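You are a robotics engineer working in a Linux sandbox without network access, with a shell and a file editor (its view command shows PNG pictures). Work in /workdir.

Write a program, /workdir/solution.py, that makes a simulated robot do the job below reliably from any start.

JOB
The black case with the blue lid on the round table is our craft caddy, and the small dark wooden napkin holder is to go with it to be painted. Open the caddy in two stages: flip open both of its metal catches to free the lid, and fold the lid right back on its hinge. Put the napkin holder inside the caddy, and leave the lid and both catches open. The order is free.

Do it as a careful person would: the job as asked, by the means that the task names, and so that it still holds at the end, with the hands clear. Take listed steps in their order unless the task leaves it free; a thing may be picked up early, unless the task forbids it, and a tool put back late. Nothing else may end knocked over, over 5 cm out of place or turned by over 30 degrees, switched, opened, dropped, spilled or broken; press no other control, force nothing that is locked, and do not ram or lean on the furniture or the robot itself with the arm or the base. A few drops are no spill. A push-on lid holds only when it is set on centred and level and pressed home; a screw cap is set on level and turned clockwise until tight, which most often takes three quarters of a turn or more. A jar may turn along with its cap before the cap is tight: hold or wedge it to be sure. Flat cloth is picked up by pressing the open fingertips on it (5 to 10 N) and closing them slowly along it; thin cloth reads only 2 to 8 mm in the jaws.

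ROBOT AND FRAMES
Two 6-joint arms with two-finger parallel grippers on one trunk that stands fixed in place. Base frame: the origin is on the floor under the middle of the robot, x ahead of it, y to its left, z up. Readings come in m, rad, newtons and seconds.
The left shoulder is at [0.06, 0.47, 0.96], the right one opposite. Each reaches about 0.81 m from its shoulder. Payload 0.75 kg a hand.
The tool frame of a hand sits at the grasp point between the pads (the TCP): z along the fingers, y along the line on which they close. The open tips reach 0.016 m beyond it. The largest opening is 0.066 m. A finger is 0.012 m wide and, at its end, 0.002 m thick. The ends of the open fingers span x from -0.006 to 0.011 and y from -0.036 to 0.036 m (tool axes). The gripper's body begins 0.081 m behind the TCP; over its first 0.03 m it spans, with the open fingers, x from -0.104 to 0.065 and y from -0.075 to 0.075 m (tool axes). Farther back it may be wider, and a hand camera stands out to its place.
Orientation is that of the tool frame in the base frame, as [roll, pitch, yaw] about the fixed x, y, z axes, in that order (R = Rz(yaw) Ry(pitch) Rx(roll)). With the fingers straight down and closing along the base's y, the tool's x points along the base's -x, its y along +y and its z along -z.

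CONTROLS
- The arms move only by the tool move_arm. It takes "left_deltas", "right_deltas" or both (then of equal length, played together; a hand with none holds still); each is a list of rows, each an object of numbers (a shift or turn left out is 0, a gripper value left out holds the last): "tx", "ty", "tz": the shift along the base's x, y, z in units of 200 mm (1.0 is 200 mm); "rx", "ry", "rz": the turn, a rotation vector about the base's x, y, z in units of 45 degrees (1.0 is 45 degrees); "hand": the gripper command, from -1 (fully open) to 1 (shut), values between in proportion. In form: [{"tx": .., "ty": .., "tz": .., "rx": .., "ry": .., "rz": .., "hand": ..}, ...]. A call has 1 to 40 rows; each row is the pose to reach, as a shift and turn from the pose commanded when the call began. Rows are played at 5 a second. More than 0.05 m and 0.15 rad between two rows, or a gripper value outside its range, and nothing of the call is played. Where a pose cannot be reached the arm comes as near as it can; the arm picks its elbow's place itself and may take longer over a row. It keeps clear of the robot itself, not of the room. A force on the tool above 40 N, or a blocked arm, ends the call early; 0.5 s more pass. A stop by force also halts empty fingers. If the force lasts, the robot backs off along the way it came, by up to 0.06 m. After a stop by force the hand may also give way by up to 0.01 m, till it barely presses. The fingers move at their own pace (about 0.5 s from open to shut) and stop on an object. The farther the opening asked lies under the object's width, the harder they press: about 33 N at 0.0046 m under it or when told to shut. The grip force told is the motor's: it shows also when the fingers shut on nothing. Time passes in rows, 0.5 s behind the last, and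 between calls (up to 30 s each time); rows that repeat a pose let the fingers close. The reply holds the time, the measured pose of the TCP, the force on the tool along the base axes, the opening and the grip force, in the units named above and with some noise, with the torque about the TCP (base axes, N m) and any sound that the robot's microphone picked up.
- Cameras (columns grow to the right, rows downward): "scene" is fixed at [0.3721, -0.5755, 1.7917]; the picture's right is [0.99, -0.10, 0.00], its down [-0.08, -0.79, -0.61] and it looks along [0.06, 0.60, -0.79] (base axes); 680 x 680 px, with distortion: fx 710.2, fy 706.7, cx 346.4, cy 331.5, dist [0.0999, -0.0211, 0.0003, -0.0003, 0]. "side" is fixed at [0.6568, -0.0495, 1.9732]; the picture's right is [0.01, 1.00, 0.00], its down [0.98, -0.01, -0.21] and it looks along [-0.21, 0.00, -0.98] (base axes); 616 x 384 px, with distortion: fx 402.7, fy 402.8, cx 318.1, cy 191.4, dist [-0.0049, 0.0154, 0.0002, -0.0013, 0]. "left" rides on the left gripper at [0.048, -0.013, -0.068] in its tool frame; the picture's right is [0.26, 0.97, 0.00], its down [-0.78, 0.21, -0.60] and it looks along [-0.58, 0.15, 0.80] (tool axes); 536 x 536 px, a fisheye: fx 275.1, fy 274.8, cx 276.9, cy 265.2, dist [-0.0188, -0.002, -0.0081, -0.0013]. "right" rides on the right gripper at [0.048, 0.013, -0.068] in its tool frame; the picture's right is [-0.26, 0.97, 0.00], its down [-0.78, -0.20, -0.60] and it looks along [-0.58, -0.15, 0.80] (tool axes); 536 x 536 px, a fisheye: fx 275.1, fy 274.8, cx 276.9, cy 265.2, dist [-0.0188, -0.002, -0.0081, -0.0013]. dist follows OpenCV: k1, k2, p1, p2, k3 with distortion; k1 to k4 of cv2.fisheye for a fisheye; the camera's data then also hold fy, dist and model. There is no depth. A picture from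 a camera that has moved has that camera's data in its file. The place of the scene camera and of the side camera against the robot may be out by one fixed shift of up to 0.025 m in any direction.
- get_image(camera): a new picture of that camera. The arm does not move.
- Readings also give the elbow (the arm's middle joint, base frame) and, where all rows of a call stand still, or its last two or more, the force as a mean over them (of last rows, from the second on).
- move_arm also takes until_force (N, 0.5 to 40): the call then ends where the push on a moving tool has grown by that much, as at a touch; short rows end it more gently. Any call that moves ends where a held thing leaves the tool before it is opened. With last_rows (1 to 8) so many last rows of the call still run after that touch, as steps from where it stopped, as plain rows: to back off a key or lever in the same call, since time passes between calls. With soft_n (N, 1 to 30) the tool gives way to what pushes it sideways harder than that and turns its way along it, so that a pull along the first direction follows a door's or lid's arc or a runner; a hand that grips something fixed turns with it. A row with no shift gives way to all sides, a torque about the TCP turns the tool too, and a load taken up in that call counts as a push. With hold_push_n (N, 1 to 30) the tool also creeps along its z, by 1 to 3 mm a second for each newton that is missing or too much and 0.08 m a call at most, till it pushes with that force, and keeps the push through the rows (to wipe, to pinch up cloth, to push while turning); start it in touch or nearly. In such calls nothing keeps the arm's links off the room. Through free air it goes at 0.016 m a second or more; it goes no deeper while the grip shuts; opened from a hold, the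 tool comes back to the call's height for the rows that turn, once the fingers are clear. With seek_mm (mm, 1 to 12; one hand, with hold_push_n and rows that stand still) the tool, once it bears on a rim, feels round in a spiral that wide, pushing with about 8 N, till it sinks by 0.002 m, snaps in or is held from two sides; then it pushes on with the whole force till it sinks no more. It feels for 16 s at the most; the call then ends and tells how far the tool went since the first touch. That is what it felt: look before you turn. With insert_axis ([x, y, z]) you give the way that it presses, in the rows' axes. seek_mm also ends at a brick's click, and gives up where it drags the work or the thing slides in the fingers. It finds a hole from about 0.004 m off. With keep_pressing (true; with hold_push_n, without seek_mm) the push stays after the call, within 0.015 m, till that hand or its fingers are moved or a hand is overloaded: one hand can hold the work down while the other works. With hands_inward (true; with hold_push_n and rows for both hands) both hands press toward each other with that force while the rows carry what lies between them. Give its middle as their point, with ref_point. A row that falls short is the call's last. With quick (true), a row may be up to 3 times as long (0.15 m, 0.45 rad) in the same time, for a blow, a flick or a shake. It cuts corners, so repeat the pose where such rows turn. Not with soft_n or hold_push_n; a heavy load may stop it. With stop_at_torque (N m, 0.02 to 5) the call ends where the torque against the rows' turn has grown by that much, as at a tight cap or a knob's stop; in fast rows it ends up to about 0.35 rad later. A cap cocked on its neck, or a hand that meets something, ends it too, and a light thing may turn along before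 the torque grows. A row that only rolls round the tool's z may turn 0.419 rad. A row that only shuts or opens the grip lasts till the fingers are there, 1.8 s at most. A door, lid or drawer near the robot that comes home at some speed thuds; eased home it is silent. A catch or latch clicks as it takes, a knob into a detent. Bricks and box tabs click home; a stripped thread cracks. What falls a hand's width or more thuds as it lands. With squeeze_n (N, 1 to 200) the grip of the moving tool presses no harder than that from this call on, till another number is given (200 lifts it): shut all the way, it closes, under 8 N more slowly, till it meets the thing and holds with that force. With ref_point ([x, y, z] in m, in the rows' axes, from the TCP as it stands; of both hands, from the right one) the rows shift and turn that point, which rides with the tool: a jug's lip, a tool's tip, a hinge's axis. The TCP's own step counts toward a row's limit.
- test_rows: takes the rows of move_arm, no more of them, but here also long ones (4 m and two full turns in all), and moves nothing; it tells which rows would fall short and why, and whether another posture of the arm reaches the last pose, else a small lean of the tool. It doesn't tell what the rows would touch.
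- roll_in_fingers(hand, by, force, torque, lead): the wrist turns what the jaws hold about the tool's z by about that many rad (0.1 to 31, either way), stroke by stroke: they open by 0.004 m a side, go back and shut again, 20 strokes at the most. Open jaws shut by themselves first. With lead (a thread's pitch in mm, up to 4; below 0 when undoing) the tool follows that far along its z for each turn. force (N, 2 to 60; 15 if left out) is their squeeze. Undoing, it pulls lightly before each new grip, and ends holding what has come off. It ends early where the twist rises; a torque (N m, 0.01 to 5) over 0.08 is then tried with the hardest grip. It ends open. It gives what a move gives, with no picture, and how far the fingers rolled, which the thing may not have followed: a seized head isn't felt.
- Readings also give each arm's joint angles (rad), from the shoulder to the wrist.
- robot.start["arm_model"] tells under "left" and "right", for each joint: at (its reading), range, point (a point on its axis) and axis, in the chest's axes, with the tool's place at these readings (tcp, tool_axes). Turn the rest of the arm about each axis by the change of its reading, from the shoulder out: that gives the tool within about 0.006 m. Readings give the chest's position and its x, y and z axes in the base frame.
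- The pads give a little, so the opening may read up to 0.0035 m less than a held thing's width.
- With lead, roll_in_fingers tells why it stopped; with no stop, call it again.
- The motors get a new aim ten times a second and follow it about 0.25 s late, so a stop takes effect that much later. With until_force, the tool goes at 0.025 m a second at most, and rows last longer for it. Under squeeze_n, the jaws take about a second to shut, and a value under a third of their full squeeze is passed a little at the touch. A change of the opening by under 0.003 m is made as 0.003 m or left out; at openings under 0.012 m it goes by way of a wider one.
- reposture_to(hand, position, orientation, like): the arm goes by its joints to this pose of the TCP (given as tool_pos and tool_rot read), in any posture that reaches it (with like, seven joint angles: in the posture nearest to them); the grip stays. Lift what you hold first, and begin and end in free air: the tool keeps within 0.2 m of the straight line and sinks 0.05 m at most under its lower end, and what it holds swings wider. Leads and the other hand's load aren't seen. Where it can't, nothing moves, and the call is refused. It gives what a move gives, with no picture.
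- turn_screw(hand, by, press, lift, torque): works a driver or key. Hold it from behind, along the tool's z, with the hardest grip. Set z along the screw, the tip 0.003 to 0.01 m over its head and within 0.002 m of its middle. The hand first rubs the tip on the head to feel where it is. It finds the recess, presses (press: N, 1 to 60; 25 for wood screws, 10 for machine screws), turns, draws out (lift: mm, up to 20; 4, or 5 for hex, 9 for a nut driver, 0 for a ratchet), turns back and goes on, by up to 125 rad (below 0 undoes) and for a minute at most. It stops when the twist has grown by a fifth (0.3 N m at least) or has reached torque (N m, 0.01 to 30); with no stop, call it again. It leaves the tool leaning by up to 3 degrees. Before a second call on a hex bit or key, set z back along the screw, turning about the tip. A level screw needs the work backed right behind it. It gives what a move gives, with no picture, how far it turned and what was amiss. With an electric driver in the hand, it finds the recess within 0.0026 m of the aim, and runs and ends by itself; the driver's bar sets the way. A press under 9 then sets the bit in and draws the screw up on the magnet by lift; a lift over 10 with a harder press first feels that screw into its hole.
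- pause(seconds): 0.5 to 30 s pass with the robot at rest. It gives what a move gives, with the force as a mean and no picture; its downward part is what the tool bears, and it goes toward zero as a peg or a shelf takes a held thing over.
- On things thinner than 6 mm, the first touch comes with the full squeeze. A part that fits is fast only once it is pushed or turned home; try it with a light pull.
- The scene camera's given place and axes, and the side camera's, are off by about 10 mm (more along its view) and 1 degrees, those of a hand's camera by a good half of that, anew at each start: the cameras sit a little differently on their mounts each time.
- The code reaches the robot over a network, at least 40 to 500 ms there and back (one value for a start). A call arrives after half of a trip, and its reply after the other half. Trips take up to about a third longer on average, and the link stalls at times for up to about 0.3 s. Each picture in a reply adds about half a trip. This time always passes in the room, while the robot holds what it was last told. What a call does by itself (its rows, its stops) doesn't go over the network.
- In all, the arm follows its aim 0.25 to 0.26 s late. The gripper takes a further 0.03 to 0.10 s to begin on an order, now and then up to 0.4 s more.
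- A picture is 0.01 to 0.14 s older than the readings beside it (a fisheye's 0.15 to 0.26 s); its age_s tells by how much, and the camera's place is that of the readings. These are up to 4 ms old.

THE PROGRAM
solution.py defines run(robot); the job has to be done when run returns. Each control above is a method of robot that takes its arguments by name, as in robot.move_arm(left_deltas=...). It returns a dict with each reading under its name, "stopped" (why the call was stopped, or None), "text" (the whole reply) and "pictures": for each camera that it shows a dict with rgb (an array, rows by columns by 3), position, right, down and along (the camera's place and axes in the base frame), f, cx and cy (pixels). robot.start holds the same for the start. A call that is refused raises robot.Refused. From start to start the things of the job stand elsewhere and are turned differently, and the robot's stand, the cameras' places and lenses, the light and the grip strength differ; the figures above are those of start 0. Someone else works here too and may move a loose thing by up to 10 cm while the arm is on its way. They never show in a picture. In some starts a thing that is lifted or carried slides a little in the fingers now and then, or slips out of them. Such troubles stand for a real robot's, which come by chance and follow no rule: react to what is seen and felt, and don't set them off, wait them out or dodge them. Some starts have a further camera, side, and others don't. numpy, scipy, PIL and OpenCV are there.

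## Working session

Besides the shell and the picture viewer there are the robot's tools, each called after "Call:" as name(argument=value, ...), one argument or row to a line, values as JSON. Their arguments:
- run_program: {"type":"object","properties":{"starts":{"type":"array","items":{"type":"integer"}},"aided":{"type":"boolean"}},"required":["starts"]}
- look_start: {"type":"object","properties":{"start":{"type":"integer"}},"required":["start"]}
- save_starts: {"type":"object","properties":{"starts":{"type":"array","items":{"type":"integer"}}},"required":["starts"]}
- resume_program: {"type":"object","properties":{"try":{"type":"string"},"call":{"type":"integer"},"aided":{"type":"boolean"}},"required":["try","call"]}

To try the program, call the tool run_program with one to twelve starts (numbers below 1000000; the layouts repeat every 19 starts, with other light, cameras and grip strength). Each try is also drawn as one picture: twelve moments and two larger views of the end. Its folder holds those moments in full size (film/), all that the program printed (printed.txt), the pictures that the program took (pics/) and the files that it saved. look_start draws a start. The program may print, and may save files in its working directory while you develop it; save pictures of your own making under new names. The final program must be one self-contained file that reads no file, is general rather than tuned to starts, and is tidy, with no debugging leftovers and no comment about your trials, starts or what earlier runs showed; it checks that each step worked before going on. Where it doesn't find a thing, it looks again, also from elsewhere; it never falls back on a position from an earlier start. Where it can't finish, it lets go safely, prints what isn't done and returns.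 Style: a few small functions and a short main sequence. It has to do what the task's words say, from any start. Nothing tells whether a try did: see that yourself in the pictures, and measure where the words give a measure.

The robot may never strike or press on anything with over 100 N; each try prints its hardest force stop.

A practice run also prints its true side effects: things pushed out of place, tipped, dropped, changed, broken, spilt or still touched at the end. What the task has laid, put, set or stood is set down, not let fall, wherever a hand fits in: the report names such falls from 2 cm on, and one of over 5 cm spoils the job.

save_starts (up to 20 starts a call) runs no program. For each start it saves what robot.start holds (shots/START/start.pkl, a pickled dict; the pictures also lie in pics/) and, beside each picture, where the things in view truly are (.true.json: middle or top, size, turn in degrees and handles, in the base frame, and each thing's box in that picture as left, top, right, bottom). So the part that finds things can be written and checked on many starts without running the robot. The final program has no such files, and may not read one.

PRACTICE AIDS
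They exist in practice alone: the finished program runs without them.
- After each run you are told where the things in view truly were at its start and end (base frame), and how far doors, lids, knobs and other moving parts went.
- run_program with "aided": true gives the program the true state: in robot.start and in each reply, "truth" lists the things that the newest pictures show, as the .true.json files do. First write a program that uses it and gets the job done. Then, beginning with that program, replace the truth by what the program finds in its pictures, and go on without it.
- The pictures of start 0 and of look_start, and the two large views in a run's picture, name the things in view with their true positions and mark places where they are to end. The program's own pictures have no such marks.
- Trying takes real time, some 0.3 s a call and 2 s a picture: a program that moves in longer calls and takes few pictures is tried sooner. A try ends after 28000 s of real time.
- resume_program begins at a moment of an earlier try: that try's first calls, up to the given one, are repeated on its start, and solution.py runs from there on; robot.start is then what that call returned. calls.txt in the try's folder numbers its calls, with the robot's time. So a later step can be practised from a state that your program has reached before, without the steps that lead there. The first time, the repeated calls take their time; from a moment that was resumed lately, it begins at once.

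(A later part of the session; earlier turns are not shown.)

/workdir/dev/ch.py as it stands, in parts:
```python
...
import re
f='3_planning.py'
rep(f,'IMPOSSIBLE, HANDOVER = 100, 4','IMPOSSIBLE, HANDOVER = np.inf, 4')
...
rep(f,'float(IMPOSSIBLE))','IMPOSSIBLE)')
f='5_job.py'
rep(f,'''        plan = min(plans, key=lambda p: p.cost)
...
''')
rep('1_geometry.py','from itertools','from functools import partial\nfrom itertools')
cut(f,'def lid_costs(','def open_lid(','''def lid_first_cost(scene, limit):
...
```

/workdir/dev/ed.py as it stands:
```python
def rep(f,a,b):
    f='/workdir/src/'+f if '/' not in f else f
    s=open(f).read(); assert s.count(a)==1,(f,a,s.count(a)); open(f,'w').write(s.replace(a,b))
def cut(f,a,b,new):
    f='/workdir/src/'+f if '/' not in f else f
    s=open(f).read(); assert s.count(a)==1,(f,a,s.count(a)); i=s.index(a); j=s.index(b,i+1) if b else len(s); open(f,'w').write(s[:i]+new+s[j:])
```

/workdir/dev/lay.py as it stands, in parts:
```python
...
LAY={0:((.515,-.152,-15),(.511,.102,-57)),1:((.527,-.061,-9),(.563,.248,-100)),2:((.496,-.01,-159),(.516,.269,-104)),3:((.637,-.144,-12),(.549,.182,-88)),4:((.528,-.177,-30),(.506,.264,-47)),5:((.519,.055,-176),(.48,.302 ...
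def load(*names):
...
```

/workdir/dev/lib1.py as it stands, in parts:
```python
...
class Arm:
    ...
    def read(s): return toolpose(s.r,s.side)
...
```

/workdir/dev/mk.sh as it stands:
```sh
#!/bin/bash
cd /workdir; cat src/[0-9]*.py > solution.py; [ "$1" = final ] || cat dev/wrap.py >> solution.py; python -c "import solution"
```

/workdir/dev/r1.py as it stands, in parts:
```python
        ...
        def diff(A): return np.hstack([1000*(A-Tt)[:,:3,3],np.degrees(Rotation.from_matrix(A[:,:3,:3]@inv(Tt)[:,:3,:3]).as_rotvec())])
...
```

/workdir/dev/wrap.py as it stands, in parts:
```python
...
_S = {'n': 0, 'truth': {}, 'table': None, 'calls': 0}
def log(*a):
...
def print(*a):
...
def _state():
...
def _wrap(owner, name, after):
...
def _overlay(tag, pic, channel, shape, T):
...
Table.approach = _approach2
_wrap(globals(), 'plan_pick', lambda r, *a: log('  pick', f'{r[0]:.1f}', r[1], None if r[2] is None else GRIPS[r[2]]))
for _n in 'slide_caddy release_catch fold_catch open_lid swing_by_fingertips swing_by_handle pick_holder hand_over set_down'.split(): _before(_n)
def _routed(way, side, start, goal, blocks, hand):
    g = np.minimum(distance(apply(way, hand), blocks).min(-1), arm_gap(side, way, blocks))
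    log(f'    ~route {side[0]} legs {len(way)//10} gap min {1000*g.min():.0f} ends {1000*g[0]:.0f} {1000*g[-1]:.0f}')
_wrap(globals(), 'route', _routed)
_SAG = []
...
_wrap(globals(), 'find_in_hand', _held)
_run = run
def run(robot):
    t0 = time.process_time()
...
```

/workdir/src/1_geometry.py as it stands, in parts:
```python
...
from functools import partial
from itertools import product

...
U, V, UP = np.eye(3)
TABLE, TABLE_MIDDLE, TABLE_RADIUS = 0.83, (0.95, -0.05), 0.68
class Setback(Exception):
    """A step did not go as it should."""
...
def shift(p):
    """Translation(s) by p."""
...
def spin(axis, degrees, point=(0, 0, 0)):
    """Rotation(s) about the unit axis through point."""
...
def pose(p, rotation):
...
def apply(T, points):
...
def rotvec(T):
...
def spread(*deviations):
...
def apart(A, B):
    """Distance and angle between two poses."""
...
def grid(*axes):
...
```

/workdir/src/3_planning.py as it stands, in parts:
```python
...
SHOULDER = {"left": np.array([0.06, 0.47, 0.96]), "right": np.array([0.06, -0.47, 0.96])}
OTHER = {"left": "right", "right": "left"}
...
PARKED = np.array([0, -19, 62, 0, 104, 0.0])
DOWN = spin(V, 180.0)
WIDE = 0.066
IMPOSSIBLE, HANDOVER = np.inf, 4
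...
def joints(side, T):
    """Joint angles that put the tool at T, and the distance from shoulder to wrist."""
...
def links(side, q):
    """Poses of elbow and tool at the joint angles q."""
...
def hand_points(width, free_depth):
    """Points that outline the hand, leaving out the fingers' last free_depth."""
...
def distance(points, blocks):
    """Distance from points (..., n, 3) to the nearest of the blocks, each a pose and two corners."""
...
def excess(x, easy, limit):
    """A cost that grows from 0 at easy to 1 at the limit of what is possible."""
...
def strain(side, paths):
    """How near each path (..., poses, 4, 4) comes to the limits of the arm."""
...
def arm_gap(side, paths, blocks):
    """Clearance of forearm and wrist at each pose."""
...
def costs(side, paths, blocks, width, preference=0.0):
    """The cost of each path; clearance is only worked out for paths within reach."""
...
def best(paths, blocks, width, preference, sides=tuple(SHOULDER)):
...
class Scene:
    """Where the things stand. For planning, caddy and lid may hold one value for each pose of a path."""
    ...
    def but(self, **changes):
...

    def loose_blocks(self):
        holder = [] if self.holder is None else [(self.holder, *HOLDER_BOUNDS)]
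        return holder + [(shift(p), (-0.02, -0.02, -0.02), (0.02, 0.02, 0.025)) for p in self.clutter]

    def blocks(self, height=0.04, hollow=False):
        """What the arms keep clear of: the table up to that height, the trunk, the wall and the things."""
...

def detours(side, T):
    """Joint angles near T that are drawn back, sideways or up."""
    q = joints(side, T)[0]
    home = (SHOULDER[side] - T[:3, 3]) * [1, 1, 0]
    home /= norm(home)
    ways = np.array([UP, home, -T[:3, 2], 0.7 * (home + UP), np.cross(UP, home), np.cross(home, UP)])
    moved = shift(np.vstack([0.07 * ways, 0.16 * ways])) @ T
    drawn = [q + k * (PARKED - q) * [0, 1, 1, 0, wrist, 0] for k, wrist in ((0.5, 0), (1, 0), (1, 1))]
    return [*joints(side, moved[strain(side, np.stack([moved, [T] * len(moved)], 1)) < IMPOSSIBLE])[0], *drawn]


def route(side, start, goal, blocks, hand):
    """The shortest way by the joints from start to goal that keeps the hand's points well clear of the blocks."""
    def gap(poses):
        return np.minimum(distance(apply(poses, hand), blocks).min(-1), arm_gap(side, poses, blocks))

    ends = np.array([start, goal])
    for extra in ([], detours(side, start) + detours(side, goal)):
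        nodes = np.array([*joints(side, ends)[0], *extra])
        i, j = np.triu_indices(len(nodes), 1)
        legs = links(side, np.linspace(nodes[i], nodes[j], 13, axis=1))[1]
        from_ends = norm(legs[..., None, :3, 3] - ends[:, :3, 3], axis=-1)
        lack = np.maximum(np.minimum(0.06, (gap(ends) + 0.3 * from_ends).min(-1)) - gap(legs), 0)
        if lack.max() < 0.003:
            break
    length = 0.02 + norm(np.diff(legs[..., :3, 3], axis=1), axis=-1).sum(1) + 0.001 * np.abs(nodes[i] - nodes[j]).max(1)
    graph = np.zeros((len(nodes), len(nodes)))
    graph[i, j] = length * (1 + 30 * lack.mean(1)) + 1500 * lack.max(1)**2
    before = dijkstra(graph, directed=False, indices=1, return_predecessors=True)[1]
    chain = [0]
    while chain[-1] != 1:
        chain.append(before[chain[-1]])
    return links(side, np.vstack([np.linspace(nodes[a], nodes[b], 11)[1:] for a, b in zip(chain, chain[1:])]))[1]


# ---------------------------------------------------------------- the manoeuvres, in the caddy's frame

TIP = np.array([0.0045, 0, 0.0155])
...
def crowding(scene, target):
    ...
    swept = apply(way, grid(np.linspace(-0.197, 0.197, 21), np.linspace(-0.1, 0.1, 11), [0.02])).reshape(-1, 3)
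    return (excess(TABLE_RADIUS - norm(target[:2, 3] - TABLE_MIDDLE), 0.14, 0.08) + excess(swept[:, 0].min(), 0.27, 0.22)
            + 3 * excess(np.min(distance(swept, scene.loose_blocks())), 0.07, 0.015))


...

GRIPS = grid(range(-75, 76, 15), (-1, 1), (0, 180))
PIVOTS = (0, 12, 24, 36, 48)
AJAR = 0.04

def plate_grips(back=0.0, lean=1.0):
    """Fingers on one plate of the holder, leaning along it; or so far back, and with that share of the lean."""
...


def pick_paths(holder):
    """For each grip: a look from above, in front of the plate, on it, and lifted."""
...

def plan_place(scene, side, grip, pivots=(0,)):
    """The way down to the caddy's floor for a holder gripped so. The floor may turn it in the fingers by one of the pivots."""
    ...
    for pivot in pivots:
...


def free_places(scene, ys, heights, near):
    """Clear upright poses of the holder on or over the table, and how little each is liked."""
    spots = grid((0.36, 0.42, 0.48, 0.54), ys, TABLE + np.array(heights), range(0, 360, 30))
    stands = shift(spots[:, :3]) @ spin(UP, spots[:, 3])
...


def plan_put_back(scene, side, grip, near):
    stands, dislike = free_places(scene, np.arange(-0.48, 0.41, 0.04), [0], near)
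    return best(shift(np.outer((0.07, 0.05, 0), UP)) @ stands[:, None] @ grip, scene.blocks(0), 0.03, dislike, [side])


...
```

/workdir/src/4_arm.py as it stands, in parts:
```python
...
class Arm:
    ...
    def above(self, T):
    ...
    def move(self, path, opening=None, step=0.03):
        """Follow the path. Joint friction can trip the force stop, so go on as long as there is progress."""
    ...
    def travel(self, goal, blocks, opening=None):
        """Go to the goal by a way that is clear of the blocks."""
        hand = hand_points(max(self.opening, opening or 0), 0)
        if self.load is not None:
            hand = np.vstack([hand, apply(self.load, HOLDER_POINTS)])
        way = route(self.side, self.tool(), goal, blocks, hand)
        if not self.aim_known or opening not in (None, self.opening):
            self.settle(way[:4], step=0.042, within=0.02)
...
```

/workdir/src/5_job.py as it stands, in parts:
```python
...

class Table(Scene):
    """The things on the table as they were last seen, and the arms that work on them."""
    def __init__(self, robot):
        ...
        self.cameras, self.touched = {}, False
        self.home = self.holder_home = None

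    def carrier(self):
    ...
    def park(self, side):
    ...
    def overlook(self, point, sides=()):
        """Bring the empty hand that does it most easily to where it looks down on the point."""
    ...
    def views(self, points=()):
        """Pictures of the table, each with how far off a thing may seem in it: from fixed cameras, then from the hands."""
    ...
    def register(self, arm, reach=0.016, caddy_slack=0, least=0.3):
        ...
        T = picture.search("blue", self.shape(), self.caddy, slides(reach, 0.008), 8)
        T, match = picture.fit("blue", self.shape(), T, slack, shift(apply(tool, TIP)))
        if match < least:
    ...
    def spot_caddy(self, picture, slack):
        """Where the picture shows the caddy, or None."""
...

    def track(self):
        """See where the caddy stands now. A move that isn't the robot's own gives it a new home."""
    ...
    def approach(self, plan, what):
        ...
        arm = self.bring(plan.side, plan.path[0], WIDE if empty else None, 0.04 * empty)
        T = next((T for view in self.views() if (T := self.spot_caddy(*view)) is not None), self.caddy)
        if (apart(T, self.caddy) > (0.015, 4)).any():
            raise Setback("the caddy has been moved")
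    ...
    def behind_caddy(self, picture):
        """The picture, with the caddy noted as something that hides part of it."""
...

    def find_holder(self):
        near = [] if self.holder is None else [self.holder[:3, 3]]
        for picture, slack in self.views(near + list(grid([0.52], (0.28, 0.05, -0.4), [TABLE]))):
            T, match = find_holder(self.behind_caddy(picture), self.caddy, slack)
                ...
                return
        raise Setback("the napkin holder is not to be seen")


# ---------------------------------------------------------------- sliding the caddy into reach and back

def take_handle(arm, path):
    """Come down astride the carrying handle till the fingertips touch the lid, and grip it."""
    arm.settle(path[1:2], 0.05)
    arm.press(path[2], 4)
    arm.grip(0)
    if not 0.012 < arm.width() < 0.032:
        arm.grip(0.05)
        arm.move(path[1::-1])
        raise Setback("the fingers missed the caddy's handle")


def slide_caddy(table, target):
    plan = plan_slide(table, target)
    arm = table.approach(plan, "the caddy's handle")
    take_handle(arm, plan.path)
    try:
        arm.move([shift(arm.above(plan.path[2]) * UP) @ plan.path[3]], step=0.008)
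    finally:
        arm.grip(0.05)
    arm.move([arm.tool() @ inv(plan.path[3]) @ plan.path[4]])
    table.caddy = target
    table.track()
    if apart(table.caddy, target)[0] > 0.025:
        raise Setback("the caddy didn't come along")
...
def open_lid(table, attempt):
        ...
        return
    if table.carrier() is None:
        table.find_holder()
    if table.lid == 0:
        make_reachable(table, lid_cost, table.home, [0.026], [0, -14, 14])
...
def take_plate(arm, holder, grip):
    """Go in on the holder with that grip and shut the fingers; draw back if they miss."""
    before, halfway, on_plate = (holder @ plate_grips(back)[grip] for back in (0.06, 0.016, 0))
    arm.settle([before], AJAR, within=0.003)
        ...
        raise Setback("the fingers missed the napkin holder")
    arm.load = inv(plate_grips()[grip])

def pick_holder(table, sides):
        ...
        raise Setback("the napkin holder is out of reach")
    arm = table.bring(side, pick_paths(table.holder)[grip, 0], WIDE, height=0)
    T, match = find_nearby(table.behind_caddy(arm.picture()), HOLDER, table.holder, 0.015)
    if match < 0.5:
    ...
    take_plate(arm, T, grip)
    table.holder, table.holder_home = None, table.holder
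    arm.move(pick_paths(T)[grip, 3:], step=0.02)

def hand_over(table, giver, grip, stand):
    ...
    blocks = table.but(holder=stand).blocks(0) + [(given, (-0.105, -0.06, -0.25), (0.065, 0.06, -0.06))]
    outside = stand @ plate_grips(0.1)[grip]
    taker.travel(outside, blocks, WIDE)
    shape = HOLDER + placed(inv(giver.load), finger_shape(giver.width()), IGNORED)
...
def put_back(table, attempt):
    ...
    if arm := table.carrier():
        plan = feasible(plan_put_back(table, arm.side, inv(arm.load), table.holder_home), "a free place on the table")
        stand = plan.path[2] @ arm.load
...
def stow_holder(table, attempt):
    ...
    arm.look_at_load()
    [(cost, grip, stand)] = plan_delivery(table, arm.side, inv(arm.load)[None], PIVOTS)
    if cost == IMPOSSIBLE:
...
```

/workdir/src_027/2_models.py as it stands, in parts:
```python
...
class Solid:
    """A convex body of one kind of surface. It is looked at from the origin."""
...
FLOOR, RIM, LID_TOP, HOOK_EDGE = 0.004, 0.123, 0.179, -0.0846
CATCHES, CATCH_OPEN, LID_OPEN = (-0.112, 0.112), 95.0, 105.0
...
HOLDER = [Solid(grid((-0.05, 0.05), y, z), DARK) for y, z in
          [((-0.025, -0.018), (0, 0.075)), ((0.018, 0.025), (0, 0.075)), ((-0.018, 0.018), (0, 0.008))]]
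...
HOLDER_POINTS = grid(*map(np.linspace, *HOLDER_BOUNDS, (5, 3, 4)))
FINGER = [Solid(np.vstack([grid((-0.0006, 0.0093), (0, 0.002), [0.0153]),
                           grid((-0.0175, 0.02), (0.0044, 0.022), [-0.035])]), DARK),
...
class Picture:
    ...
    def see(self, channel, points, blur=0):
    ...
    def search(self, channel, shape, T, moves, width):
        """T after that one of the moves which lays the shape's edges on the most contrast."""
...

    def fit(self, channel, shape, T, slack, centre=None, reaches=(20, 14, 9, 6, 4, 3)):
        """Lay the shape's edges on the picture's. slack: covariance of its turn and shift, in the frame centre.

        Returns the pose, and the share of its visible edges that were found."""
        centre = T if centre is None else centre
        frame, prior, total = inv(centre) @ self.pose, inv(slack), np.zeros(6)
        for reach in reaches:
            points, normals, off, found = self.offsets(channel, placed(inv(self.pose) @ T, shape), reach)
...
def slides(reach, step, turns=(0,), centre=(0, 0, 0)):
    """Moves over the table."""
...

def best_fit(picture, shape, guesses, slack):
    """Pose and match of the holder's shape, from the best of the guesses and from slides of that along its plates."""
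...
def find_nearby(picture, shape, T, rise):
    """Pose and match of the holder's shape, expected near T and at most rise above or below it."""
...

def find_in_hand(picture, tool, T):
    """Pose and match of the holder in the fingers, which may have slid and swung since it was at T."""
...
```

```bash
cd /workdir/dev && ./py - <<'E'
from ed import *
# anchored prior
rep('2_models.py','''    def fit(self, channel, shape, T, slack, centre=None, reaches=(20, 14, 9, 6, 4, 3)):
        """Lay the shape's edges on the picture's. slack: covariance of its turn and shift, in the frame centre.

        Returns the pose, and the share of its visible edges that were found."""
        centre = T if centre is None else centre
        frame, prior, total = inv(centre) @ self.pose, inv(slack), np.zeros(6)
''','''    def fit(self, channel, shape, T, slack, centre=None, reaches=(20, 14, 9, 6, 4, 3), shifted=(0, 0, 0)):
        """Lay the shape's edges on the picture's. Returns the pose, and the share of its visible edges that were found.

        slack is the covariance of its turn and shift, in the frame centre; shifted is how much of that T has used."""
        centre = T if centre is None else centre
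        frame, prior, total = inv(centre) @ self.pose, inv(slack), np.r_[np.zeros(3), shifted]
''')
rep('5_job.py','T, slack, shift(apply(tool, TIP)))','T, slack, shift(apply(tool, TIP)), shifted=(T - self.caddy)[:3, 3])')
# fallen holder: perception
rep('2_models.py','FINGER = [Solid(','''RESTS = [shift(height * UP) @ spin(axis, angle) @ shift(-0.0375 * UP)
         for axis, angle, height in ((V, 0, 0.0375), (V, 90, 0.05), (V, 180, 0.0375), (U, 90, 0.025))]
FINGER = [Solid(''')
cut('2_models.py','def find_holder(','def best_fit','''def dark_shapes(picture, caddy):
    """Rough poses of dark shapes of the holder's size with brighter table round them, the likeliest first; and how dark."""
    spots = grid(np.arange(0.3, 0.9, 0.008), np.arange(-0.6, 0.62, 0.008), [TABLE])
    spots = spots[(np.abs(apply(inv(caddy), spots)) > (0.21, 0.115, 1)).any(1)]
    table = np.nanpercentile(picture.see("dark", spots), 35)
    spots = spots[picture.see("dark", spots + 0.02 * UP, 1) > table + 30]
    poses = (shift(spots)[:, None] @ spin(UP, np.arange(0, 180, 15))).reshape(-1, 4, 4)
    inner = grid(np.linspace(-0.042, 0.042, 4), (-0.02, 0.02), (0.008, 0.038, 0.066))
    outer = np.vstack([grid(np.linspace(-0.05, 0.05, 4), (-0.036, 0.036), (0, 0.08)), grid((-0.061, 0.061), (-0.02, 0.02), (0, 0.08))])
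    inside, outside = (np.clip(np.nan_to_num(picture.see("dark", apply(poses, p), 1) - table, nan=30), 15, 55) for p in (inner, outer))
    order = np.argsort(outside.mean(1) - 2 * inside.mean(1))
    while len(order):
        yield poses[order[0]], np.mean(inside[order[0]] > 30)
        order = order[norm((poses[order] - poses[order[0]])[:, :3, 3], axis=1) > 0.012]


def find_holder(picture, caddy, slack):
    """Pose and match of the likeliest napkin holder that stands on the table."""
    fits = [(None, 0)]
    for guess, darkness in islice(dark_shapes(picture, caddy), 6):
        T, match = picture.fit("dark", HOLDER, guess, slack, reaches=(8, 6, 4, 3))
        fits.append((T, match * darkness))
    return max(fits, key=lambda f: f[1])


''')
rep('1_geometry.py','from itertools import product','from itertools import islice, product')
rep('2_models.py','def find_in_hand(','''def find_fallen(picture, point):
    """Pose and match of the holder, resting on any of its sides near that point of the ground."""
    guesses = [picture.search("tint", HOLDER, shift(point) @ spin(UP, turn) @ rest, slides(0.08, 0.004), 3)
               for rest in RESTS for turn in range(0, 360, 12)]
    return best_fit(picture, HOLDER, guesses, spread(0.03, 0.03, 0.15, 0.01, 0.01, 0.008))


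def find_in_hand(''')
# planning
rep('3_planning.py','GRIPS = grid(range(-75, 76, 15), (-1, 1), (0, 180))','GRIPS = grid([*range(-75, 76, 15), -135, -120, 120, 135], (-1, 1), (0, 180))')
cut('3_planning.py','def plate_grips(','def plan_place','''def plate_grip(lean, plate, roll):
    """Fingers on one plate of the holder, leaning along it."""
    x, z = (0.02, 0.038) if abs(lean) < 90 else (0.03, 0.054)
    return shift([-x * np.clip(lean / 30, -1, 1), 0.0215 * plate, z]) @ spin(V, -lean) @ DOWN @ spin(UP, roll) @ shift(-TIP)


GRIPS = np.array([plate_grip(*g) for g in grid([*range(-75, 76, 15), -135, -120, 120, 135], (-1, 1), (0, 180))])


def pick_path(holder, grip, lift=0.03):
    """A look from above, three poses going in on the plate, and lifted. A plate that lies flat is taken at a slant."""
    tool = holder @ grip
    axis, slant = np.cross(UP, tool[:3, 2]) + 1e-9, np.degrees(np.arccos(np.clip(-tool[2, 2], -1, 1)))
    look, tool = spin(axis / norm(axis), [slant / 2, 28 * (abs(holder[2, 1]) > 0.7)], tool[:3, 3]) @ tool
    return np.array([look @ shift(-0.105 * UP), *tool @ shift(np.outer((-0.06, -0.016, 0), UP)), shift(lift * UP) @ tool])


def toil(side, A, B):
    """The cost of carrying something from tool poses A to B."""
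    return (np.abs(joints(side, A)[0] - joints(side, B)[0]).max(-1) / 120)**2


''')
cut('3_planning.py','GRIPS = grid([*range','PIVOTS =','')
cut('3_planning.py','def free_places(',None,'''def free_places(scene, ys, heights, turns, near):
    """Clear upright poses of the holder on or over the table, and how little each is liked."""
    spots = grid(np.arange(0.35, 0.56, 0.04), ys, TABLE + np.array(heights), turns)
    stands = shift(spots[:, :3]) @ spin(UP, spots[:, 3])
    dislike = (excess(distance(apply(stands, HOLDER_POINTS), scene.blocks(-1)).min(1), 0.06, 0.035)
               + excess(TABLE_RADIUS - norm(spots[:, :2] - TABLE_MIDDLE, axis=1), 0.18, 0.06)
               + 12 * (spots[:, 2] - TABLE - heights[0]) + (norm(spots[:, :2] - near[:2, 3], axis=1) / 0.3)**2)
    return stands[dislike < IMPOSSIBLE], dislike[dislike < IMPOSSIBLE]


def plan_put_back(scene, side, grip, near):
    stands, dislike = free_places(scene, np.arange(-0.48, 0.41, 0.04), [0], range(0, 360, 30), near)
    return best(shift(np.outer((0.07, 0.05, 0), UP)) @ stands[:, None] @ grip, scene.blocks(0), 0.03, dislike, [side])


def pair_costs(grips):
    """How near two hands come to each other, for each of these grips of one and each grip of the other."""
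    hand = hand_points(0.03, 0)
    gaps = np.array([[cdist(a, b).min() for b in apply(GRIPS, hand)] for a in apply(grips, hand)])
    return np.where(grips[:, :3, 2] @ GRIPS[:, :3, 2].T > 0.2, IMPOSSIBLE, 4 * excess(gaps, 0.055, 0.024))


def meeting_costs(side, stands, blocks, grips, ends):
    """The cost of each grip at each meeting place, and of the way between there and that grip's end pose."""
    return np.array([costs(side, stands[:, None] @ grip @ shift([-0.08 * UP, 0 * UP]), blocks, AJAR, toil(side, stands @ grip, end))
                     for grip, end in zip(grips, ends)])


def plan_delivery(scene, side, holder, grips, pivots=(0,)):
    """For each of that hand's grips: the cost of getting the holder from that pose into the open caddy,
    and the other hand's grip and the meeting place if it has to change hands."""
    scene, plans = scene.but(lid=LID_OPEN, holder=None), []
    for grip in grips:
        cost, _, path = plan_place(scene, side, grip, pivots)
        plans.append((cost + toil(side, holder @ grip, path[0]), None, None))
    if min(p[0] for p in plans) < HANDOVER:
        return plans
    pairs = pair_costs(grips)
    places = {j: p for j in np.flatnonzero(pairs.min(0) < IMPOSSIBLE) if (p := plan_place(scene, OTHER[side], GRIPS[j])).cost < IMPOSSIBLE}
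    if places:
        takes = list(places)
        stands, dislike = free_places(scene, np.arange(-0.18, 0.25, 0.06), (0.06, 0.17, 0.26), (30, 60, 90, 120, 150, 210, 240, 270, 300, 330), holder)
        take = meeting_costs(OTHER[side], stands, scene.blocks(0), GRIPS[takes], [p.path[0] for p in places.values()])
        take += [[p.cost] for p in places.values()]
        for i, give in enumerate(meeting_costs(side, stands, scene.blocks(0), grips, holder @ grips)):
            total = HANDOVER + dislike + give + take + pairs[i, takes, None]
            j, k = np.unravel_index(total.argmin(), total.shape)
            plans[i] = min(plans[i], (total[j, k], GRIPS[takes[j]], stands[k]), key=lambda p: p[0])
    return plans


def plan_pick(scene, sides):
    """The cost, hand and grip that serve best for the holder's whole way."""
    plans, inside = [(IMPOSSIBLE, None, None)], scene.holder_inside()
    paths = np.array([pick_path(scene.holder, grip) for grip in GRIPS])
    for side in sides:
        cost = costs(side, paths, scene.but(holder=None).blocks(0, inside), AJAR, 1.5 * (1 + paths[:, 3, 2, 2]))
        grips, cost = GRIPS[cost < IMPOSSIBLE], cost[cost < IMPOSSIBLE]
        if len(grips):
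            cost += [p[0] for p in plan_delivery(scene, side, scene.holder, grips)]
            plans.append((cost.min(), side, grips[cost.argmin()]))
    return min(plans, key=lambda p: p[0])
''')
rep('3_planning.py','''    def loose_blocks(self):''','''    def holder_inside(self):
        return self.holder is not None and (np.abs(apply(inv(self.caddy) @ self.holder, 0.0375 * UP)) < (0.2, 0.104, RIM)).all()

    def loose_blocks(self):''')
rep('3_planning.py','def pick_path(holder, grip, lift=0.03):','def pick_path(holder, grip):')
rep('3_planning.py','shift(lift * UP) @ tool])','shift(0.03 * UP) @ tool])')
# job
rep('5_job.py','''    before, halfway, on_plate = (holder @ plate_grips(back)[grip] for back in (0.06, 0.016, 0))''','''    before, halfway, on_plate = pick_path(holder, grip)[1:4]''')
rep('5_job.py','arm.load = inv(plate_grips()[grip])','arm.load = inv(grip)')
rep('5_job.py','pick_paths(table.holder)[grip, 0]','pick_path(table.holder, grip)[0]')
rep('5_job.py','''    T, match = find_nearby(table.behind_caddy(arm.picture()), HOLDER, table.holder, 0.015)''','''    inside, picture = table.holder_inside(), arm.picture()
    T, match = find_nearby(picture if inside else table.behind_caddy(picture), HOLDER, table.holder, 0.015)''')
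rep('5_job.py','''    table.holder, table.holder_home = None, table.holder
    arm.move(pick_paths(T)[grip, 3:], step=0.02)''','''    table.holder, table.picked_at = None, table.holder
    arm.move([shift(RIM * inside * UP) @ pick_path(T, grip)[4]], step=0.02)''')
rep('5_job.py','self.home = self.holder_home = None','self.home = self.picked_at = None')
rep('5_job.py','table.holder_home)','table.picked_at)')
rep('5_job.py','''    outside = stand @ plate_grips(0.1)[grip]
    taker.travel(outside, blocks, WIDE)''','''    taker.travel(stand @ grip @ shift(-0.1 * UP), blocks, WIDE)''')
rep('5_job.py','plan_delivery(table, arm.side, inv(arm.load)[None], PIVOTS)','plan_delivery(table, arm.side, arm.tool() @ arm.load, inv(arm.load)[None], PIVOTS)')
rep('5_job.py','''        T = next((T for view in self.views() if (T := self.spot_caddy(*view)) is not None), self.caddy)
        if (apart(T, self.caddy) > (0.015, 4)).any():''','''        if (apart(self.glance(), self.caddy) > (0.015, 4)).any():''')
rep('5_job.py','''    def track(self):''','''    def glance(self):
        """Where a fixed camera shows the caddy; where it is expected if an arm hides it."""
        return next((T for view in self.views() if (T := self.spot_caddy(*view)) is not None), self.caddy)

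    def track(self):''')
rep('5_job.py','''    try:
        arm.move([shift(arm.above(plan.path[2]) * UP) @ plan.path[3]], step=0.008)
    finally:
        arm.grip(0.05)
    arm.move([arm.tool() @ inv(plan.path[3]) @ plan.path[4]])
    table.caddy = target
''','''    goal = shift(arm.above(plan.path[2]) * UP) @ plan.path[3]
    try:
        arm.move([goal], step=0.008)
        table.caddy = target
        lag = target @ inv(table.glance())
        if (apart(lag @ target, target) < (0.03, 12)).all():
            arm.move([lag @ goal], step=0.004)
    finally:
        arm.grip(0.05)
    arm.move([arm.tool() @ inv(plan.path[3]) @ plan.path[4]])
''')
rep('5_job.py','def slide_caddy(table, target):\n','def slide_caddy(table, target):\n    """Slide the caddy by its handle, and on by as much as it lags behind the soft arm."""\n')
rep('5_job.py','''        raise Setback("the napkin holder is not to be seen")
''','''        raise Setback("the napkin holder is not to be seen")

    def likely_spots(self):
        """Points of the ground near which a fallen holder may lie."""
        def dark_spots(views):
            return (T[:3, 3] for picture, _ in views for T, _ in islice(dark_shapes(self.behind_caddy(picture), self.caddy), 1))

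        yield from dark_spots(self.views())
        yield from apply(self.caddy, grid((-0.08, 0.08), [0], [FLOOR]))
        yield from dark_spots(islice(self.views(LOOKOUTS), len(self.cameras), None))

    def find_fallen(self):
        for side in SHOULDER:
            self.park(side)
        for point in self.likely_spots():
            with suppress(Setback):
                picture = self.overlook(point).picture()
                T, match = find_fallen(picture if point[2] > TABLE else self.behind_caddy(picture), point)
                if match > 0.6:
                    self.holder = T
                    return
        raise Setback("the napkin holder is not to be seen")
''')
rep('5_job.py','near + list(grid([0.52], (0.28, 0.05, -0.4), [TABLE]))','near + LOOKOUTS')
rep('5_job.py','class Table(Scene):','LOOKOUTS = list(grid([0.52], (0.28, 0.05, -0.4), [TABLE]))\n\n\nclass Table(Scene):')
rep('5_job.py','''    if table.carrier() is None:
        table.find_holder()
        pick_holder''','''    if table.carrier() is None:
        table.find_holder() if table.picked_at is None else table.find_fallen()
        pick_holder''')
W='/workdir/dev/wrap.py'
rep(W,"None if r[2] is None else GRIPS[r[2]]","None if r[2] is None else round(np.degrees(np.arctan2(r[2][0,2], -r[2][2,2])))")
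rep(W,"_run = run\n",'''def _fallen(r, pic, point):
    log(f"  fallen #{_S['calls']-1} m{r[1]:.2f} at", (1000*point).round().astype(int), (1000 * apply(r[0], 0.0375 * UP)).round().astype(int), r[0][2, :3], _state().split('nap')[-1])
    _overlay('fall', pic, 'tint', HOLDER, r[0])
    pickle.dump((pic.lens, pic.pose, [(s.points, s.kind) for s in pic.cover], point, _S['truth'].get('napkin holder')), open(f"fall{_S['calls']-1:03d}.pkl", 'wb'))
_wrap(globals(), 'find_fallen', _fallen)
_run = run
''')
E
./mk.sh; cat > q3.py <<'E'
from lay import *; G=load(); globals().update(G); import time
np.set_printoptions(precision=0,suppress=True,linewidth=200)
from multiprocessing import Pool
P=lambda t:shift([t[0],t[1],TABLE])@spin(UP,float(t[2]))
def one(s):
    t=Scene(); t.caddy=shift([-0.015,0,0])@P(LAY[s][0]); t.holder=P(LAY[s][1]); t.lid=LID_OPEN; t.catches=dict.fromkeys(CATCHES,95.); t0=time.time()
    if s==17: t.caddy=P((0.557,-0.001,-157))
    o=f'{s:2}'
    ln=lambda g:round(np.degrees(np.arctan2(g[0,2],-g[2,2])))
    c,sd,g=plan_pick(t,SHOULDER); o+=f' {c:.1f} {sd[0]} {ln(g)} {time.time()-t0:.0f}s'
    [(c,j,stand)]=plan_delivery(t,sd,t.holder,g[None],PIVOTS)
    if j is not None:
        way=route(sd,pick_path(t.holder,g)[4],stand@g,t.but(holder=None).blocks(0),np.vstack([hand_points(0,0),apply(inv(g),HOLDER_POINTS)]))@inv(g)
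        o+=f' take {ln(j)} at {1000*stand[:3,3]} legs{len(way)//10} tilt{np.degrees(np.arccos(way[:,2,2].min())):.0f} edge{1000*(TABLE_RADIUS-norm(way[:,:2,3]-TABLE_MIDDLE,axis=1).max()):.0f}'
        sd,g,start=OTHER[sd],j,stand@j
    else: start=pick_path(t.holder,g)[4]
    p=plan_place(t.but(holder=None),sd,g)
    way=route(sd,start,p.path[0],t.but(holder=None).blocks(0),np.vstack([hand_points(0,0),apply(inv(g),HOLDER_POINTS)]))@inv(g)
    o+=f' | place{p.cost:.1f} legs{len(way)//10} tilt{np.degrees(np.arccos(min(1,way[:,2,2].min()))):.0f} edge{1000*(TABLE_RADIUS-norm(way[:,:2,3]-TABLE_MIDDLE,axis=1).max()):.0f} top{1000*(way[:,2,3].max()-TABLE):.0f} |'
    h=t.holder
    for r in RESTS[1:]:
        t.holder=h@r; o+=f' {plan_pick(t,SHOULDER)[0]:.0f}'
    return o
print('\n'.join(Pool(2).map(one,LAY,1)))
E
./py q3.py
```

```text
multiprocessing.pool.RemoteTraceback: 
"""
Traceback (most recent call last):
  File "/workdir/dev/q3.py", line 10, in one
    c,sd,g=plan_pick(t,SHOULDER); o+=f' {c:.1f} {sd[0]} {ln(g)} {time.time()-t0:.0f}s'
                                                 ~~^^^
TypeError: 'NoneType' object is not subscriptable
"""

The above exception was the direct cause of the following exception:

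Traceback (most recent call last):
  File "/workdir/dev/q3.py", line 24, in <module>
    print('\n'.join(Pool(2).map(one,LAY,1)))
                    ~~~~~~~~~~~^^^^^^^^^^^
TypeError: 'NoneType' object is not subscriptable
```

```bash
cd /workdir/dev && sed -i "s/    c,sd,g=plan_pick(t,SHOULDER); o+=/    c,sd,g=plan_pick(t,SHOULDER)\n    if g is None: return o+' none'\n    o+=/" q3.py && ./py q3.py
```

```text
 0 11.9 l 30 1s take -60 at [390. 180. 890.] legs2 tilt10 edge75 | place0.0 legs3 tilt53 edge-19 top649 | inf inf 19
 1 6.9 l 45 1s | place4.5 legs4 tilt67 edge-20 top573 | inf inf 17
 2 9.7 l 60 1s take -60 at [ 430.  120. 1000.] legs3 tilt0 edge33 | place0.3 legs3 tilt5 edge132 top240 | 9 12 11
 3 8.3 l 45 1s take -45 at [390. 120. 890.] legs2 tilt1 edge95 | place0.8 legs4 tilt32 edge59 top429 | 11 12 9
 4 9.0 l 30 1s take -60 at [390. 180. 890.] legs2 tilt9 edge75 | place0.0 legs4 tilt31 edge-19 top456 | 12 13 13
 5 3.2 l 15 0s | place1.8 legs3 tilt0 edge93 top203 | 2 inf 16
 6 12.6 l 45 1s take -45 at [390. 120. 890.] legs3 tilt33 edge95 | place3.7 legs3 tilt5 edge65 top267 | 13 15 12
 7 10.2 l -45 1s take 45 at [390. 120. 890.] legs3 tilt41 edge95 | place0.2 legs3 tilt2 edge95 top203 | 10 12 9
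 8 10.7 l 45 1s take -60 at [390. 120. 890.] legs3 tilt20 edge93 | place1.3 legs4 tilt0 edge94 top220 | 12 12 11
 9 7.5 l 45 1s take -45 at [430. 120. 890.] legs2 tilt2 edge133 | place0.0 legs3 tilt11 edge84 top267 | 8 11 9
10 14.7 l 45 1s take -60 at [ 350.  -60. 1090.] legs3 tilt44 edge13 | place0.6 legs2 tilt19 edge104 top241 | 18 inf 19
11 9.2 l 45 1s take -60 at [390. 180. 890.] legs2 tilt1 edge75 | place0.6 legs3 tilt1 edge67 top228 | 9 11 9
12 4.3 l 45 0s | place1.9 legs5 tilt44 edge104 top394 | 9 13 13
13 0.7 l -45 0s | place0.1 legs4 tilt45 edge-89 top508 | 1 inf inf
14 none
15 9.8 l -45 1s take 45 at [430.  60. 890.] legs1 tilt1 edge124 | place2.7 legs3 tilt0 edge91 top203 | 9 13 10
16 11.2 l 30 1s take -60 at [390. 180. 890.] legs3 tilt34 edge75 | place0.2 legs3 tilt1 edge75 top224 | 10 13 12
17 12.8 l -45 1s take 45 at [ 390.   60. 1000.] legs3 tilt54 edge0 | place1.1 legs2 tilt0 edge124 top203 | 10 15 14
18 7.4 l -45 1s take 45 at [430. 120. 890.] legs2 tilt2 edge103 | place0.1 legs2 tilt30 edge110 top429 | 8 11 8
```

```bash
cd /workdir/dev && ./py - <<'E'
from ed import *
cut('3_planning.py','def route(','# ---------------------------------------------------------------- the manoeuvres','''def lack_of_room(side, poses, ends, blocks, hand, margin):
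    """By how much the clearance at each pose falls short of the margin, or near the ends of their clearance."""
    def gap(T):
        return np.minimum(distance(apply(T, hand), blocks).min(-1), arm_gap(side, T, blocks))

    from_ends = norm(poses[..., None, :3, 3] - ends[:, :3, 3], axis=-1)
    return np.maximum(np.minimum(margin, (gap(ends) + 5 * margin * from_ends).min(-1)) - gap(poses), 0)


def route(side, start, goal, blocks, hand):
    """The shortest way by the joints from start to goal that keeps the hand's points well clear of the blocks."""
    ends = np.array([start, goal])
    for extra in ([], detours(side, start) + detours(side, goal)):
        nodes = np.array([*joints(side, ends)[0], *extra])
        i, j = np.triu_indices(len(nodes), 1)
        legs = links(side, np.linspace(nodes[i], nodes[j], 13, axis=1))[1]
        lack = lack_of_room(side, legs, ends, blocks, hand, 0.06)
        if lack.max() < 0.003:
            break
    length = 0.02 + norm(np.diff(legs[..., :3, 3], axis=1), axis=-1).sum(1) + 0.001 * np.abs(nodes[i] - nodes[j]).max(1)
    graph = np.zeros((len(nodes), len(nodes)))
    graph[i, j] = length * (1 + 30 * lack.mean(1)) + 1500 * lack.max(1)**2
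    before = dijkstra(graph, directed=False, indices=1, return_predecessors=True)[1]
    chain = [0]
    while chain[-1] != 1:
        chain.append(before[chain[-1]])
    return links(side, np.vstack([np.linspace(nodes[a], nodes[b], 11)[1:] for a, b in zip(chain, chain[1:])]))[1]


def carry_path(A, B, rise, aside, delay, laps):
    """Poses of a carried thing: up from A, across in a bow, and down to B, turning early or late."""
    t = np.linspace(0, 1, 25)
    share, top = np.clip((t[:, None] - 0.25) / 0.625, 0, 1), max(A[2, 3], B[2, 3]) + rise
    across, turn = (B - A)[:3, 3], rotvec(B @ inv(A)) + 1e-9
    where = A[:3, 3] + share * across + aside * np.sin(np.pi * share) * np.cross(UP, across)
    where[:, 2] = np.interp(t, [0, 0.25, 0.875, 1], [A[2, 3], top, top, B[2, 3]])
    turns = Rotation.from_rotvec(share**delay * turn * (1 - 2 * np.pi * laps / norm(turn)))
    return pose(where, turns * Rotation.from_matrix(A[:3, :3]))


def carry_route(side, start, goal, blocks, load):
    """A way for the hand that has the holder: if it can be done, upright, low and well within the table's edge."""
    hand = np.vstack([hand_points(0.01, 0), apply(load, HOLDER_POINTS)])
    options = grid((0, 0.015, 0.04, 0.08, 0.12, 0.16, 0.2), (0, -0.15, 0.15, -0.35, 0.35), (1, 0.6, 2), range(1 + (apart(start, goal)[1] > 120)))
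    ways = np.array([carry_path(start @ load, goal @ load, *o) for o in options])
    paths, edge = ways @ inv(load), TABLE_RADIUS - norm(ways[..., :2, 3] - TABLE_MIDDLE, axis=-1)
    cost = strain(side, paths) / 4 + np.abs(options) @ (10, 1, 0, 1) + 40 * np.maximum(0.1 - edge, 0).mean(1)
    good = cost < IMPOSSIBLE
    cost[good] += 4 * excess(lack_of_room(side, paths[good], np.array([start, goal]), blocks, hand, 0.04).max(1), 0, 0.016)
    return paths[cost.argmin(), 1:] if cost.min() < IMPOSSIBLE else route(side, start, goal, blocks, hand)


''')
rep('4_arm.py','''        hand = hand_points(max(self.opening, opening or 0), 0)
        if self.load is not None:
            hand = np.vstack([hand, apply(self.load, HOLDER_POINTS)])
        way = route(self.side, self.tool(), goal, blocks, hand)
''','''        if self.load is None:
            way = route(self.side, self.tool(), goal, blocks, hand_points(max(self.opening, opening or 0), 0))
        else:
            way = carry_route(self.side, self.tool(), goal, blocks, self.load)
''')
rep('3_planning.py',"+ 12 * (spots[:, 2] - TABLE - heights[0]) + (norm(spots[:, :2] - near[:2, 3], axis=1) / 0.3)**2)","+ 12 * (spots[:, 2] - TABLE - heights[0]) + (norm(spots[:, :2] - near[:2, 3], axis=1) / 0.25)**2)")
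rep('3_planning.py',"        stands, dislike = free_places(scene, np.arange(-0.18, 0.25, 0.06), (0.06, 0.17, 0.26), (30, 60, 90, 120, 150, 210, 240, 270, 300, 330), holder)",
"        stands, dislike = free_places(scene, np.arange(-0.18, 0.25, 0.06), (0.06, 0.17, 0.26), (holder + scene.caddy) / 2)")
rep('3_planning.py',"def free_places(scene, ys, heights, turns, near):","def free_places(scene, ys, heights, near):")
rep('3_planning.py',"TABLE + np.array(heights), turns)","TABLE + np.array(heights), range(0, 360, 30))")
rep('3_planning.py',"[0], range(0, 360, 30), near)","[0], near)")
s=open('q3.py').read()
s=s.replace("way=route(","way=carry_route(").replace("np.vstack([hand_points(0,0),apply(inv(g),HOLDER_POINTS)])","inv(g)").replace("legs{len(way)//10}","n{len(way)}").replace(""".max()):.0f}'
        sd""",""".max()):.0f} top{1000*(way[:,2,3].max()-TABLE):.0f}'
        sd""").replace("for r in RESTS[1:]:","for r in RESTS[:0]:")
s=s.replace("    o=f'{s:2}'","    if s==14: t.caddy=P((0.479,0.064,-7))\n    if s==2: t.caddy=P((0.476,0.007,-159))\n    if s==1: t.caddy=P((0.501,-0.061,-9))\n    o=f'{s:2}'")
open('q3.py','w').write(s)
E
./mk.sh; ./py q3.py
```

```text
 0 12.5 l 30 1s take -60 at [390. 180. 890.] n24 tilt0 edge75 top60 | place0.0 n30 tilt53 edge-19 top649 |
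 1 6.6 l 45 1s | place4.1 n40 tilt67 edge-20 top573 |
 2 5.8 l 45 1s | place3.2 n24 tilt0 edge141 top169 |
 3 8.7 l 45 1s take -45 at [390. 120. 890.] n24 tilt0 edge95 top60 | place0.8 n40 tilt32 edge59 top429 |
 4 9.3 l 30 1s take -60 at [390. 180. 890.] n24 tilt0 edge75 top60 | place0.0 n40 tilt31 edge-19 top456 |
 5 3.2 l 15 0s | place1.8 n24 tilt0 edge93 top169 |
 6 12.7 l 45 1s take -45 at [390. 120. 890.] n30 tilt33 edge95 top173 | place3.7 n24 tilt0 edge95 top154 |
 7 11.1 l -45 1s take 45 at [390. 120. 890.] n30 tilt41 edge95 top173 | place0.2 n24 tilt0 edge95 top169 |
 8 10.9 l 45 1s take -60 at [ 430.    0. 1000.] n24 tilt0 edge158 top170 | place1.3 n24 tilt0 edge158 top170 |
 9 7.5 l 45 1s take -45 at [430. 120. 890.] n24 tilt0 edge133 top60 | place0.0 n24 tilt0 edge133 top169 |
10 13.4 l 45 1s take -60 at [ 350.  -60. 1090.] n30 tilt44 edge13 top442 | place0.6 n24 tilt0 edge80 top260 |
11 8.9 l 45 1s take -60 at [ 430.   60. 1000.] n24 tilt0 edge148 top170 | place0.6 n24 tilt0 edge148 top170 |
12 4.3 l 45 0s | place1.9 n24 tilt0 edge104 top169 |
13 0.7 l -45 0s | place0.1 n40 tilt45 edge-89 top508 |
14 5.4 l 0 0s | place2.7 n40 tilt38 edge-104 top451 |
15 10.0 l -45 1s take 45 at [430.  60. 890.] n24 tilt0 edge119 top60 | place2.7 n24 tilt0 edge148 top169 |
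16 10.7 l 45 1s take -45 at [470. 120. 890.] n30 tilt58 edge124 top190 | place0.0 n20 tilt6 edge177 top314 |
17 12.7 l -45 1s take 45 at [ 390.   60. 1000.] n30 tilt54 edge0 top282 | place1.1 n24 tilt0 edge109 top170 |
18 7.3 l -45 1s take 45 at [430. 120. 890.] n24 tilt0 edge90 top60 | place0.1 n24 tilt0 edge133 top169 |
```

```bash
cd /workdir/dev && ./py - <<'E'
from ed import *
cut('3_planning.py','def detours(','# ---------------------------------------------------------------- the manoeuvres','''def reachable(side, poses):
    return list(joints(side, poses[strain(side, poses[:, None]) < IMPOSSIBLE])[0])


def detours(side, T):
    """Joint angles near T that are drawn back, sideways or up."""
    q = joints(side, T)[0]
    home = (SHOULDER[side] - T[:3, 3]) * [1, 1, 0]
    home /= norm(home)
    ways = np.array([UP, home, -T[:3, 2], 0.7 * (home + UP), np.cross(UP, home), np.cross(home, UP)])
    drawn = [q + k * (PARKED - q) * [0, 1, 1, 0, wrist, 0] for k, wrist in ((0.5, 0), (1, 0), (1, 1))]
    return reachable(side, shift(np.vstack([0.07 * ways, 0.16 * ways])) @ T) + drawn


def stations(side, start, goal):
    """Joint angles on, over and beside the straight way."""
    t = np.linspace(0, 1, 5)[:, None]
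    across = (goal - start)[:3, 3]
    line = pose(start[:3, 3] + t * across, Rotation.from_rotvec(t * rotvec(goal @ inv(start))) * Rotation.from_matrix(start[:3, :3]))
    return reachable(side, (shift(grid((-0.16, -0.08, 0), [0], (0, 0.06, 0.14, 0.3)))[:, None] @ line).reshape(-1, 4, 4))


def from_edge(T):
    return TABLE_RADIUS - norm(T[..., :2, 3] - TABLE_MIDDLE, axis=-1)


def hazard(holder):
    """How bad it would be if the holder fell from there."""
    return 8 * (holder[..., 2, 3] - TABLE) + 60 * np.clip(0.1 - from_edge(holder), 0, 0.1) + 3 * (1 - holder[..., 2, 2])


def route(side, start, goal, blocks, opening, load=None):
    """A short way by the joints from start to goal, well clear of the blocks; with a load, low over the table."""
    def gap(poses):
        return np.minimum(distance(apply(poses, hand), blocks).min(-1), arm_gap(side, poses, blocks))

    hand, margin, ends = hand_points(opening, 0), 0.06, np.array([start, goal])
    if load is not None:
        hand, margin = np.vstack([hand, apply(load, HOLDER_POINTS)]), 0.045
    nodes = np.array([*joints(side, ends)[0], *detours(side, start), *detours(side, goal), *stations(side, start, goal)])
    legs = links(side, np.linspace(nodes[:, None], nodes, 13, axis=2))[1]
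    length = 0.02 + norm(np.diff(legs[..., :3, 3], axis=2), axis=-1).sum(2) + 0.001 * np.abs(nodes[:, None] - nodes).max(2)
    from_ends = norm(legs[..., None, :3, 3] - ends[:, :3, 3], axis=-1)
    wanted = np.minimum(margin, (gap(ends) + 5 * margin * from_ends).min(-1))
    cramped = np.maximum(wanted[:, 0, 0] - gap(legs[:, 0, 0]), 0)
    lack, checked = np.maximum(cramped[:, None], cramped), np.zeros(length.shape, bool)
    length *= 1 if load is None else (1 + hazard(legs @ load).mean(2)) / 3
    while True:
        before = dijkstra(length * (1 + 15 * lack) + 1500 * lack**2, indices=1, return_predecessors=True)[1]
        chain = [0]
        while chain[-1] != 1:
            chain.append(before[chain[-1]])
        used = chain[1:], chain[:-1]
        if checked[used].all():
            return np.concatenate(legs[used[::-1]][:, 1:])
        lack[used], checked[used] = np.maximum(wanted[used] - gap(legs[used]), 0).max(1), True


''')
rep('4_arm.py','''        if self.load is None:
            way = route(self.side, self.tool(), goal, blocks, hand_points(max(self.opening, opening or 0), 0))
        else:
            way = carry_route(self.side, self.tool(), goal, blocks, self.load)
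''','''        way = route(self.side, self.tool(), goal, blocks, max(self.opening, opening or 0), self.load)
''')
rep('3_planning.py',"(0.06, 0.17, 0.26), (holder + scene.caddy) / 2)","(0.06, 0.17, 0.26), scene.caddy)")
rep('3_planning.py',"excess(TABLE_RADIUS - norm(spots[:, :2] - TABLE_MIDDLE, axis=1), 0.18, 0.06)","excess(from_edge(stands), 0.18, 0.06)")
rep('3_planning.py',"excess(TABLE_RADIUS - norm(target[:2, 3] - TABLE_MIDDLE), 0.14, 0.08)","excess(from_edge(target), 0.14, 0.08)")
s=open('q3.py').read()
s=s.replace("way=carry_route(","way=rt(").replace("n{len(way)}","n{len(way)//12} {INFO[0]}")
s=s.replace("def one(s):","""INFO=['']
def rt(side,a,b,bl,ld):
    t0=time.time(); way=route(side,a,b,bl,0,ld); dt=time.time()-t0
    g=np.minimum(distance(apply(way,np.vstack([hand_points(0,0),apply(ld,HOLDER_POINTS)])),bl).min(-1),arm_gap(side,way,bl))
    INFO[0]=f'{dt:.1f}s g{1000*g.min():.0f}'; return way
def one(s):""")
open('q3.py','w').write(s)
cut('/workdir/dev/wrap.py','def _routed(',"_wrap(globals(), 'route'",'''def _routed(way, side, start, goal, blocks, opening, load):
    hand = hand_points(opening, 0) if load is None else np.vstack([hand_points(opening, 0), apply(load, HOLDER_POINTS)])
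    g = np.minimum(distance(apply(way, hand), blocks).min(-1), arm_gap(side, way, blocks))
    log(f'    ~route {side[0]} legs {len(way)//12} gap min {1000*g.min():.0f} ends {1000*g[0]:.0f} {1000*g[-1]:.0f}')
''')
E
./mk.sh; ./py q3.py
```

```text
 0 13.3 l 45 1s take -45 at [ 350. -120. 1000.] n5 1.1s g22 tilt40 edge42 top439 | place0.0 n3 0.6s g31 tilt51 edge82 top283 |
 1 6.6 l 45 1s | place4.1 n5 0.9s g31 tilt34 edge139 top417 |
 2 5.8 l 45 1s | place3.2 n5 0.4s g-6 tilt8 edge121 top232 |
 3 9.9 l 45 1s take -45 at [390. 120. 890.] n2 0.2s g32 tilt1 edge95 top60 | place0.8 n3 0.6s g31 tilt3 edge79 top191 |
 4 11.1 l 30 1s take -60 at [390. 180. 890.] n3 0.2s g29 tilt1 edge75 top60 | place0.0 n3 0.9s g31 tilt31 edge75 top456 |
 5 3.2 l 15 0s | place1.8 n3 0.2s g22 tilt0 edge93 top183 |
 6 14.5 l 45 1s take -45 at [430.  60. 890.] n3 0.7s g40 tilt41 edge99 top173 | place3.7 n3 0.3s g31 tilt10 edge121 top191 |
 7 13.0 l -45 1s take 45 at [470.  60. 890.] n3 1.1s g36 tilt60 edge188 top200 | place0.7 n4 0.2s g31 tilt1 edge188 top191 |
 8 11.2 l 45 1s take -60 at [ 430.    0. 1000.] n3 0.4s g36 tilt20 edge104 top172 | place1.3 n2 0.1s g31 tilt1 edge167 top222 |
 9 9.4 l 45 1s take -45 at [430.  60. 890.] n1 0.2s g34 tilt2 edge148 top60 | place0.0 n3 0.3s g30 tilt2 edge149 top224 |
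10 12.6 l 45 1s take -60 at [ 350.  -60. 1090.] n4 0.5s g24 tilt7 edge71 top387 | place0.6 n3 0.2s g31 tilt4 edge93 top251 |
11 9.0 l 45 1s take -45 at [ 430.    0. 1000.] n3 0.3s g35 tilt1 edge158 top205 | place0.2 n2 0.1s g31 tilt0 edge163 top222 |
12 4.3 l 45 0s | place1.9 n5 0.3s g31 tilt6 edge104 top201 |
13 0.7 l -45 0s | place0.1 n5 0.6s g20 tilt0 edge19 top206 |
14 5.4 l 0 0s | place2.7 n4 0.5s g26 tilt57 edge-37 top513 |
15 11.6 l -45 1s take 45 at [430.  60. 890.] n1 0.2s g33 tilt1 edge123 top60 | place2.7 n2 0.2s g23 tilt1 edge155 top224 |
16 12.0 l 45 1s take -45 at [470. 120. 890.] n3 0.4s g42 tilt57 edge123 top170 | place0.0 n3 0.2s g15 tilt2 edge173 top191 |
17 12.8 l -45 1s take 45 at [ 390.   60. 1000.] n3 0.4s g30 tilt55 edge81 top283 | place1.1 n2 0.1s g31 tilt1 edge117 top214 |
18 8.3 l -45 1s take 45 at [430. 120. 890.] n1 0.2s g34 tilt1 edge101 top60 | place0.1 n3 0.2s g31 tilt0 edge133 top191 |
```

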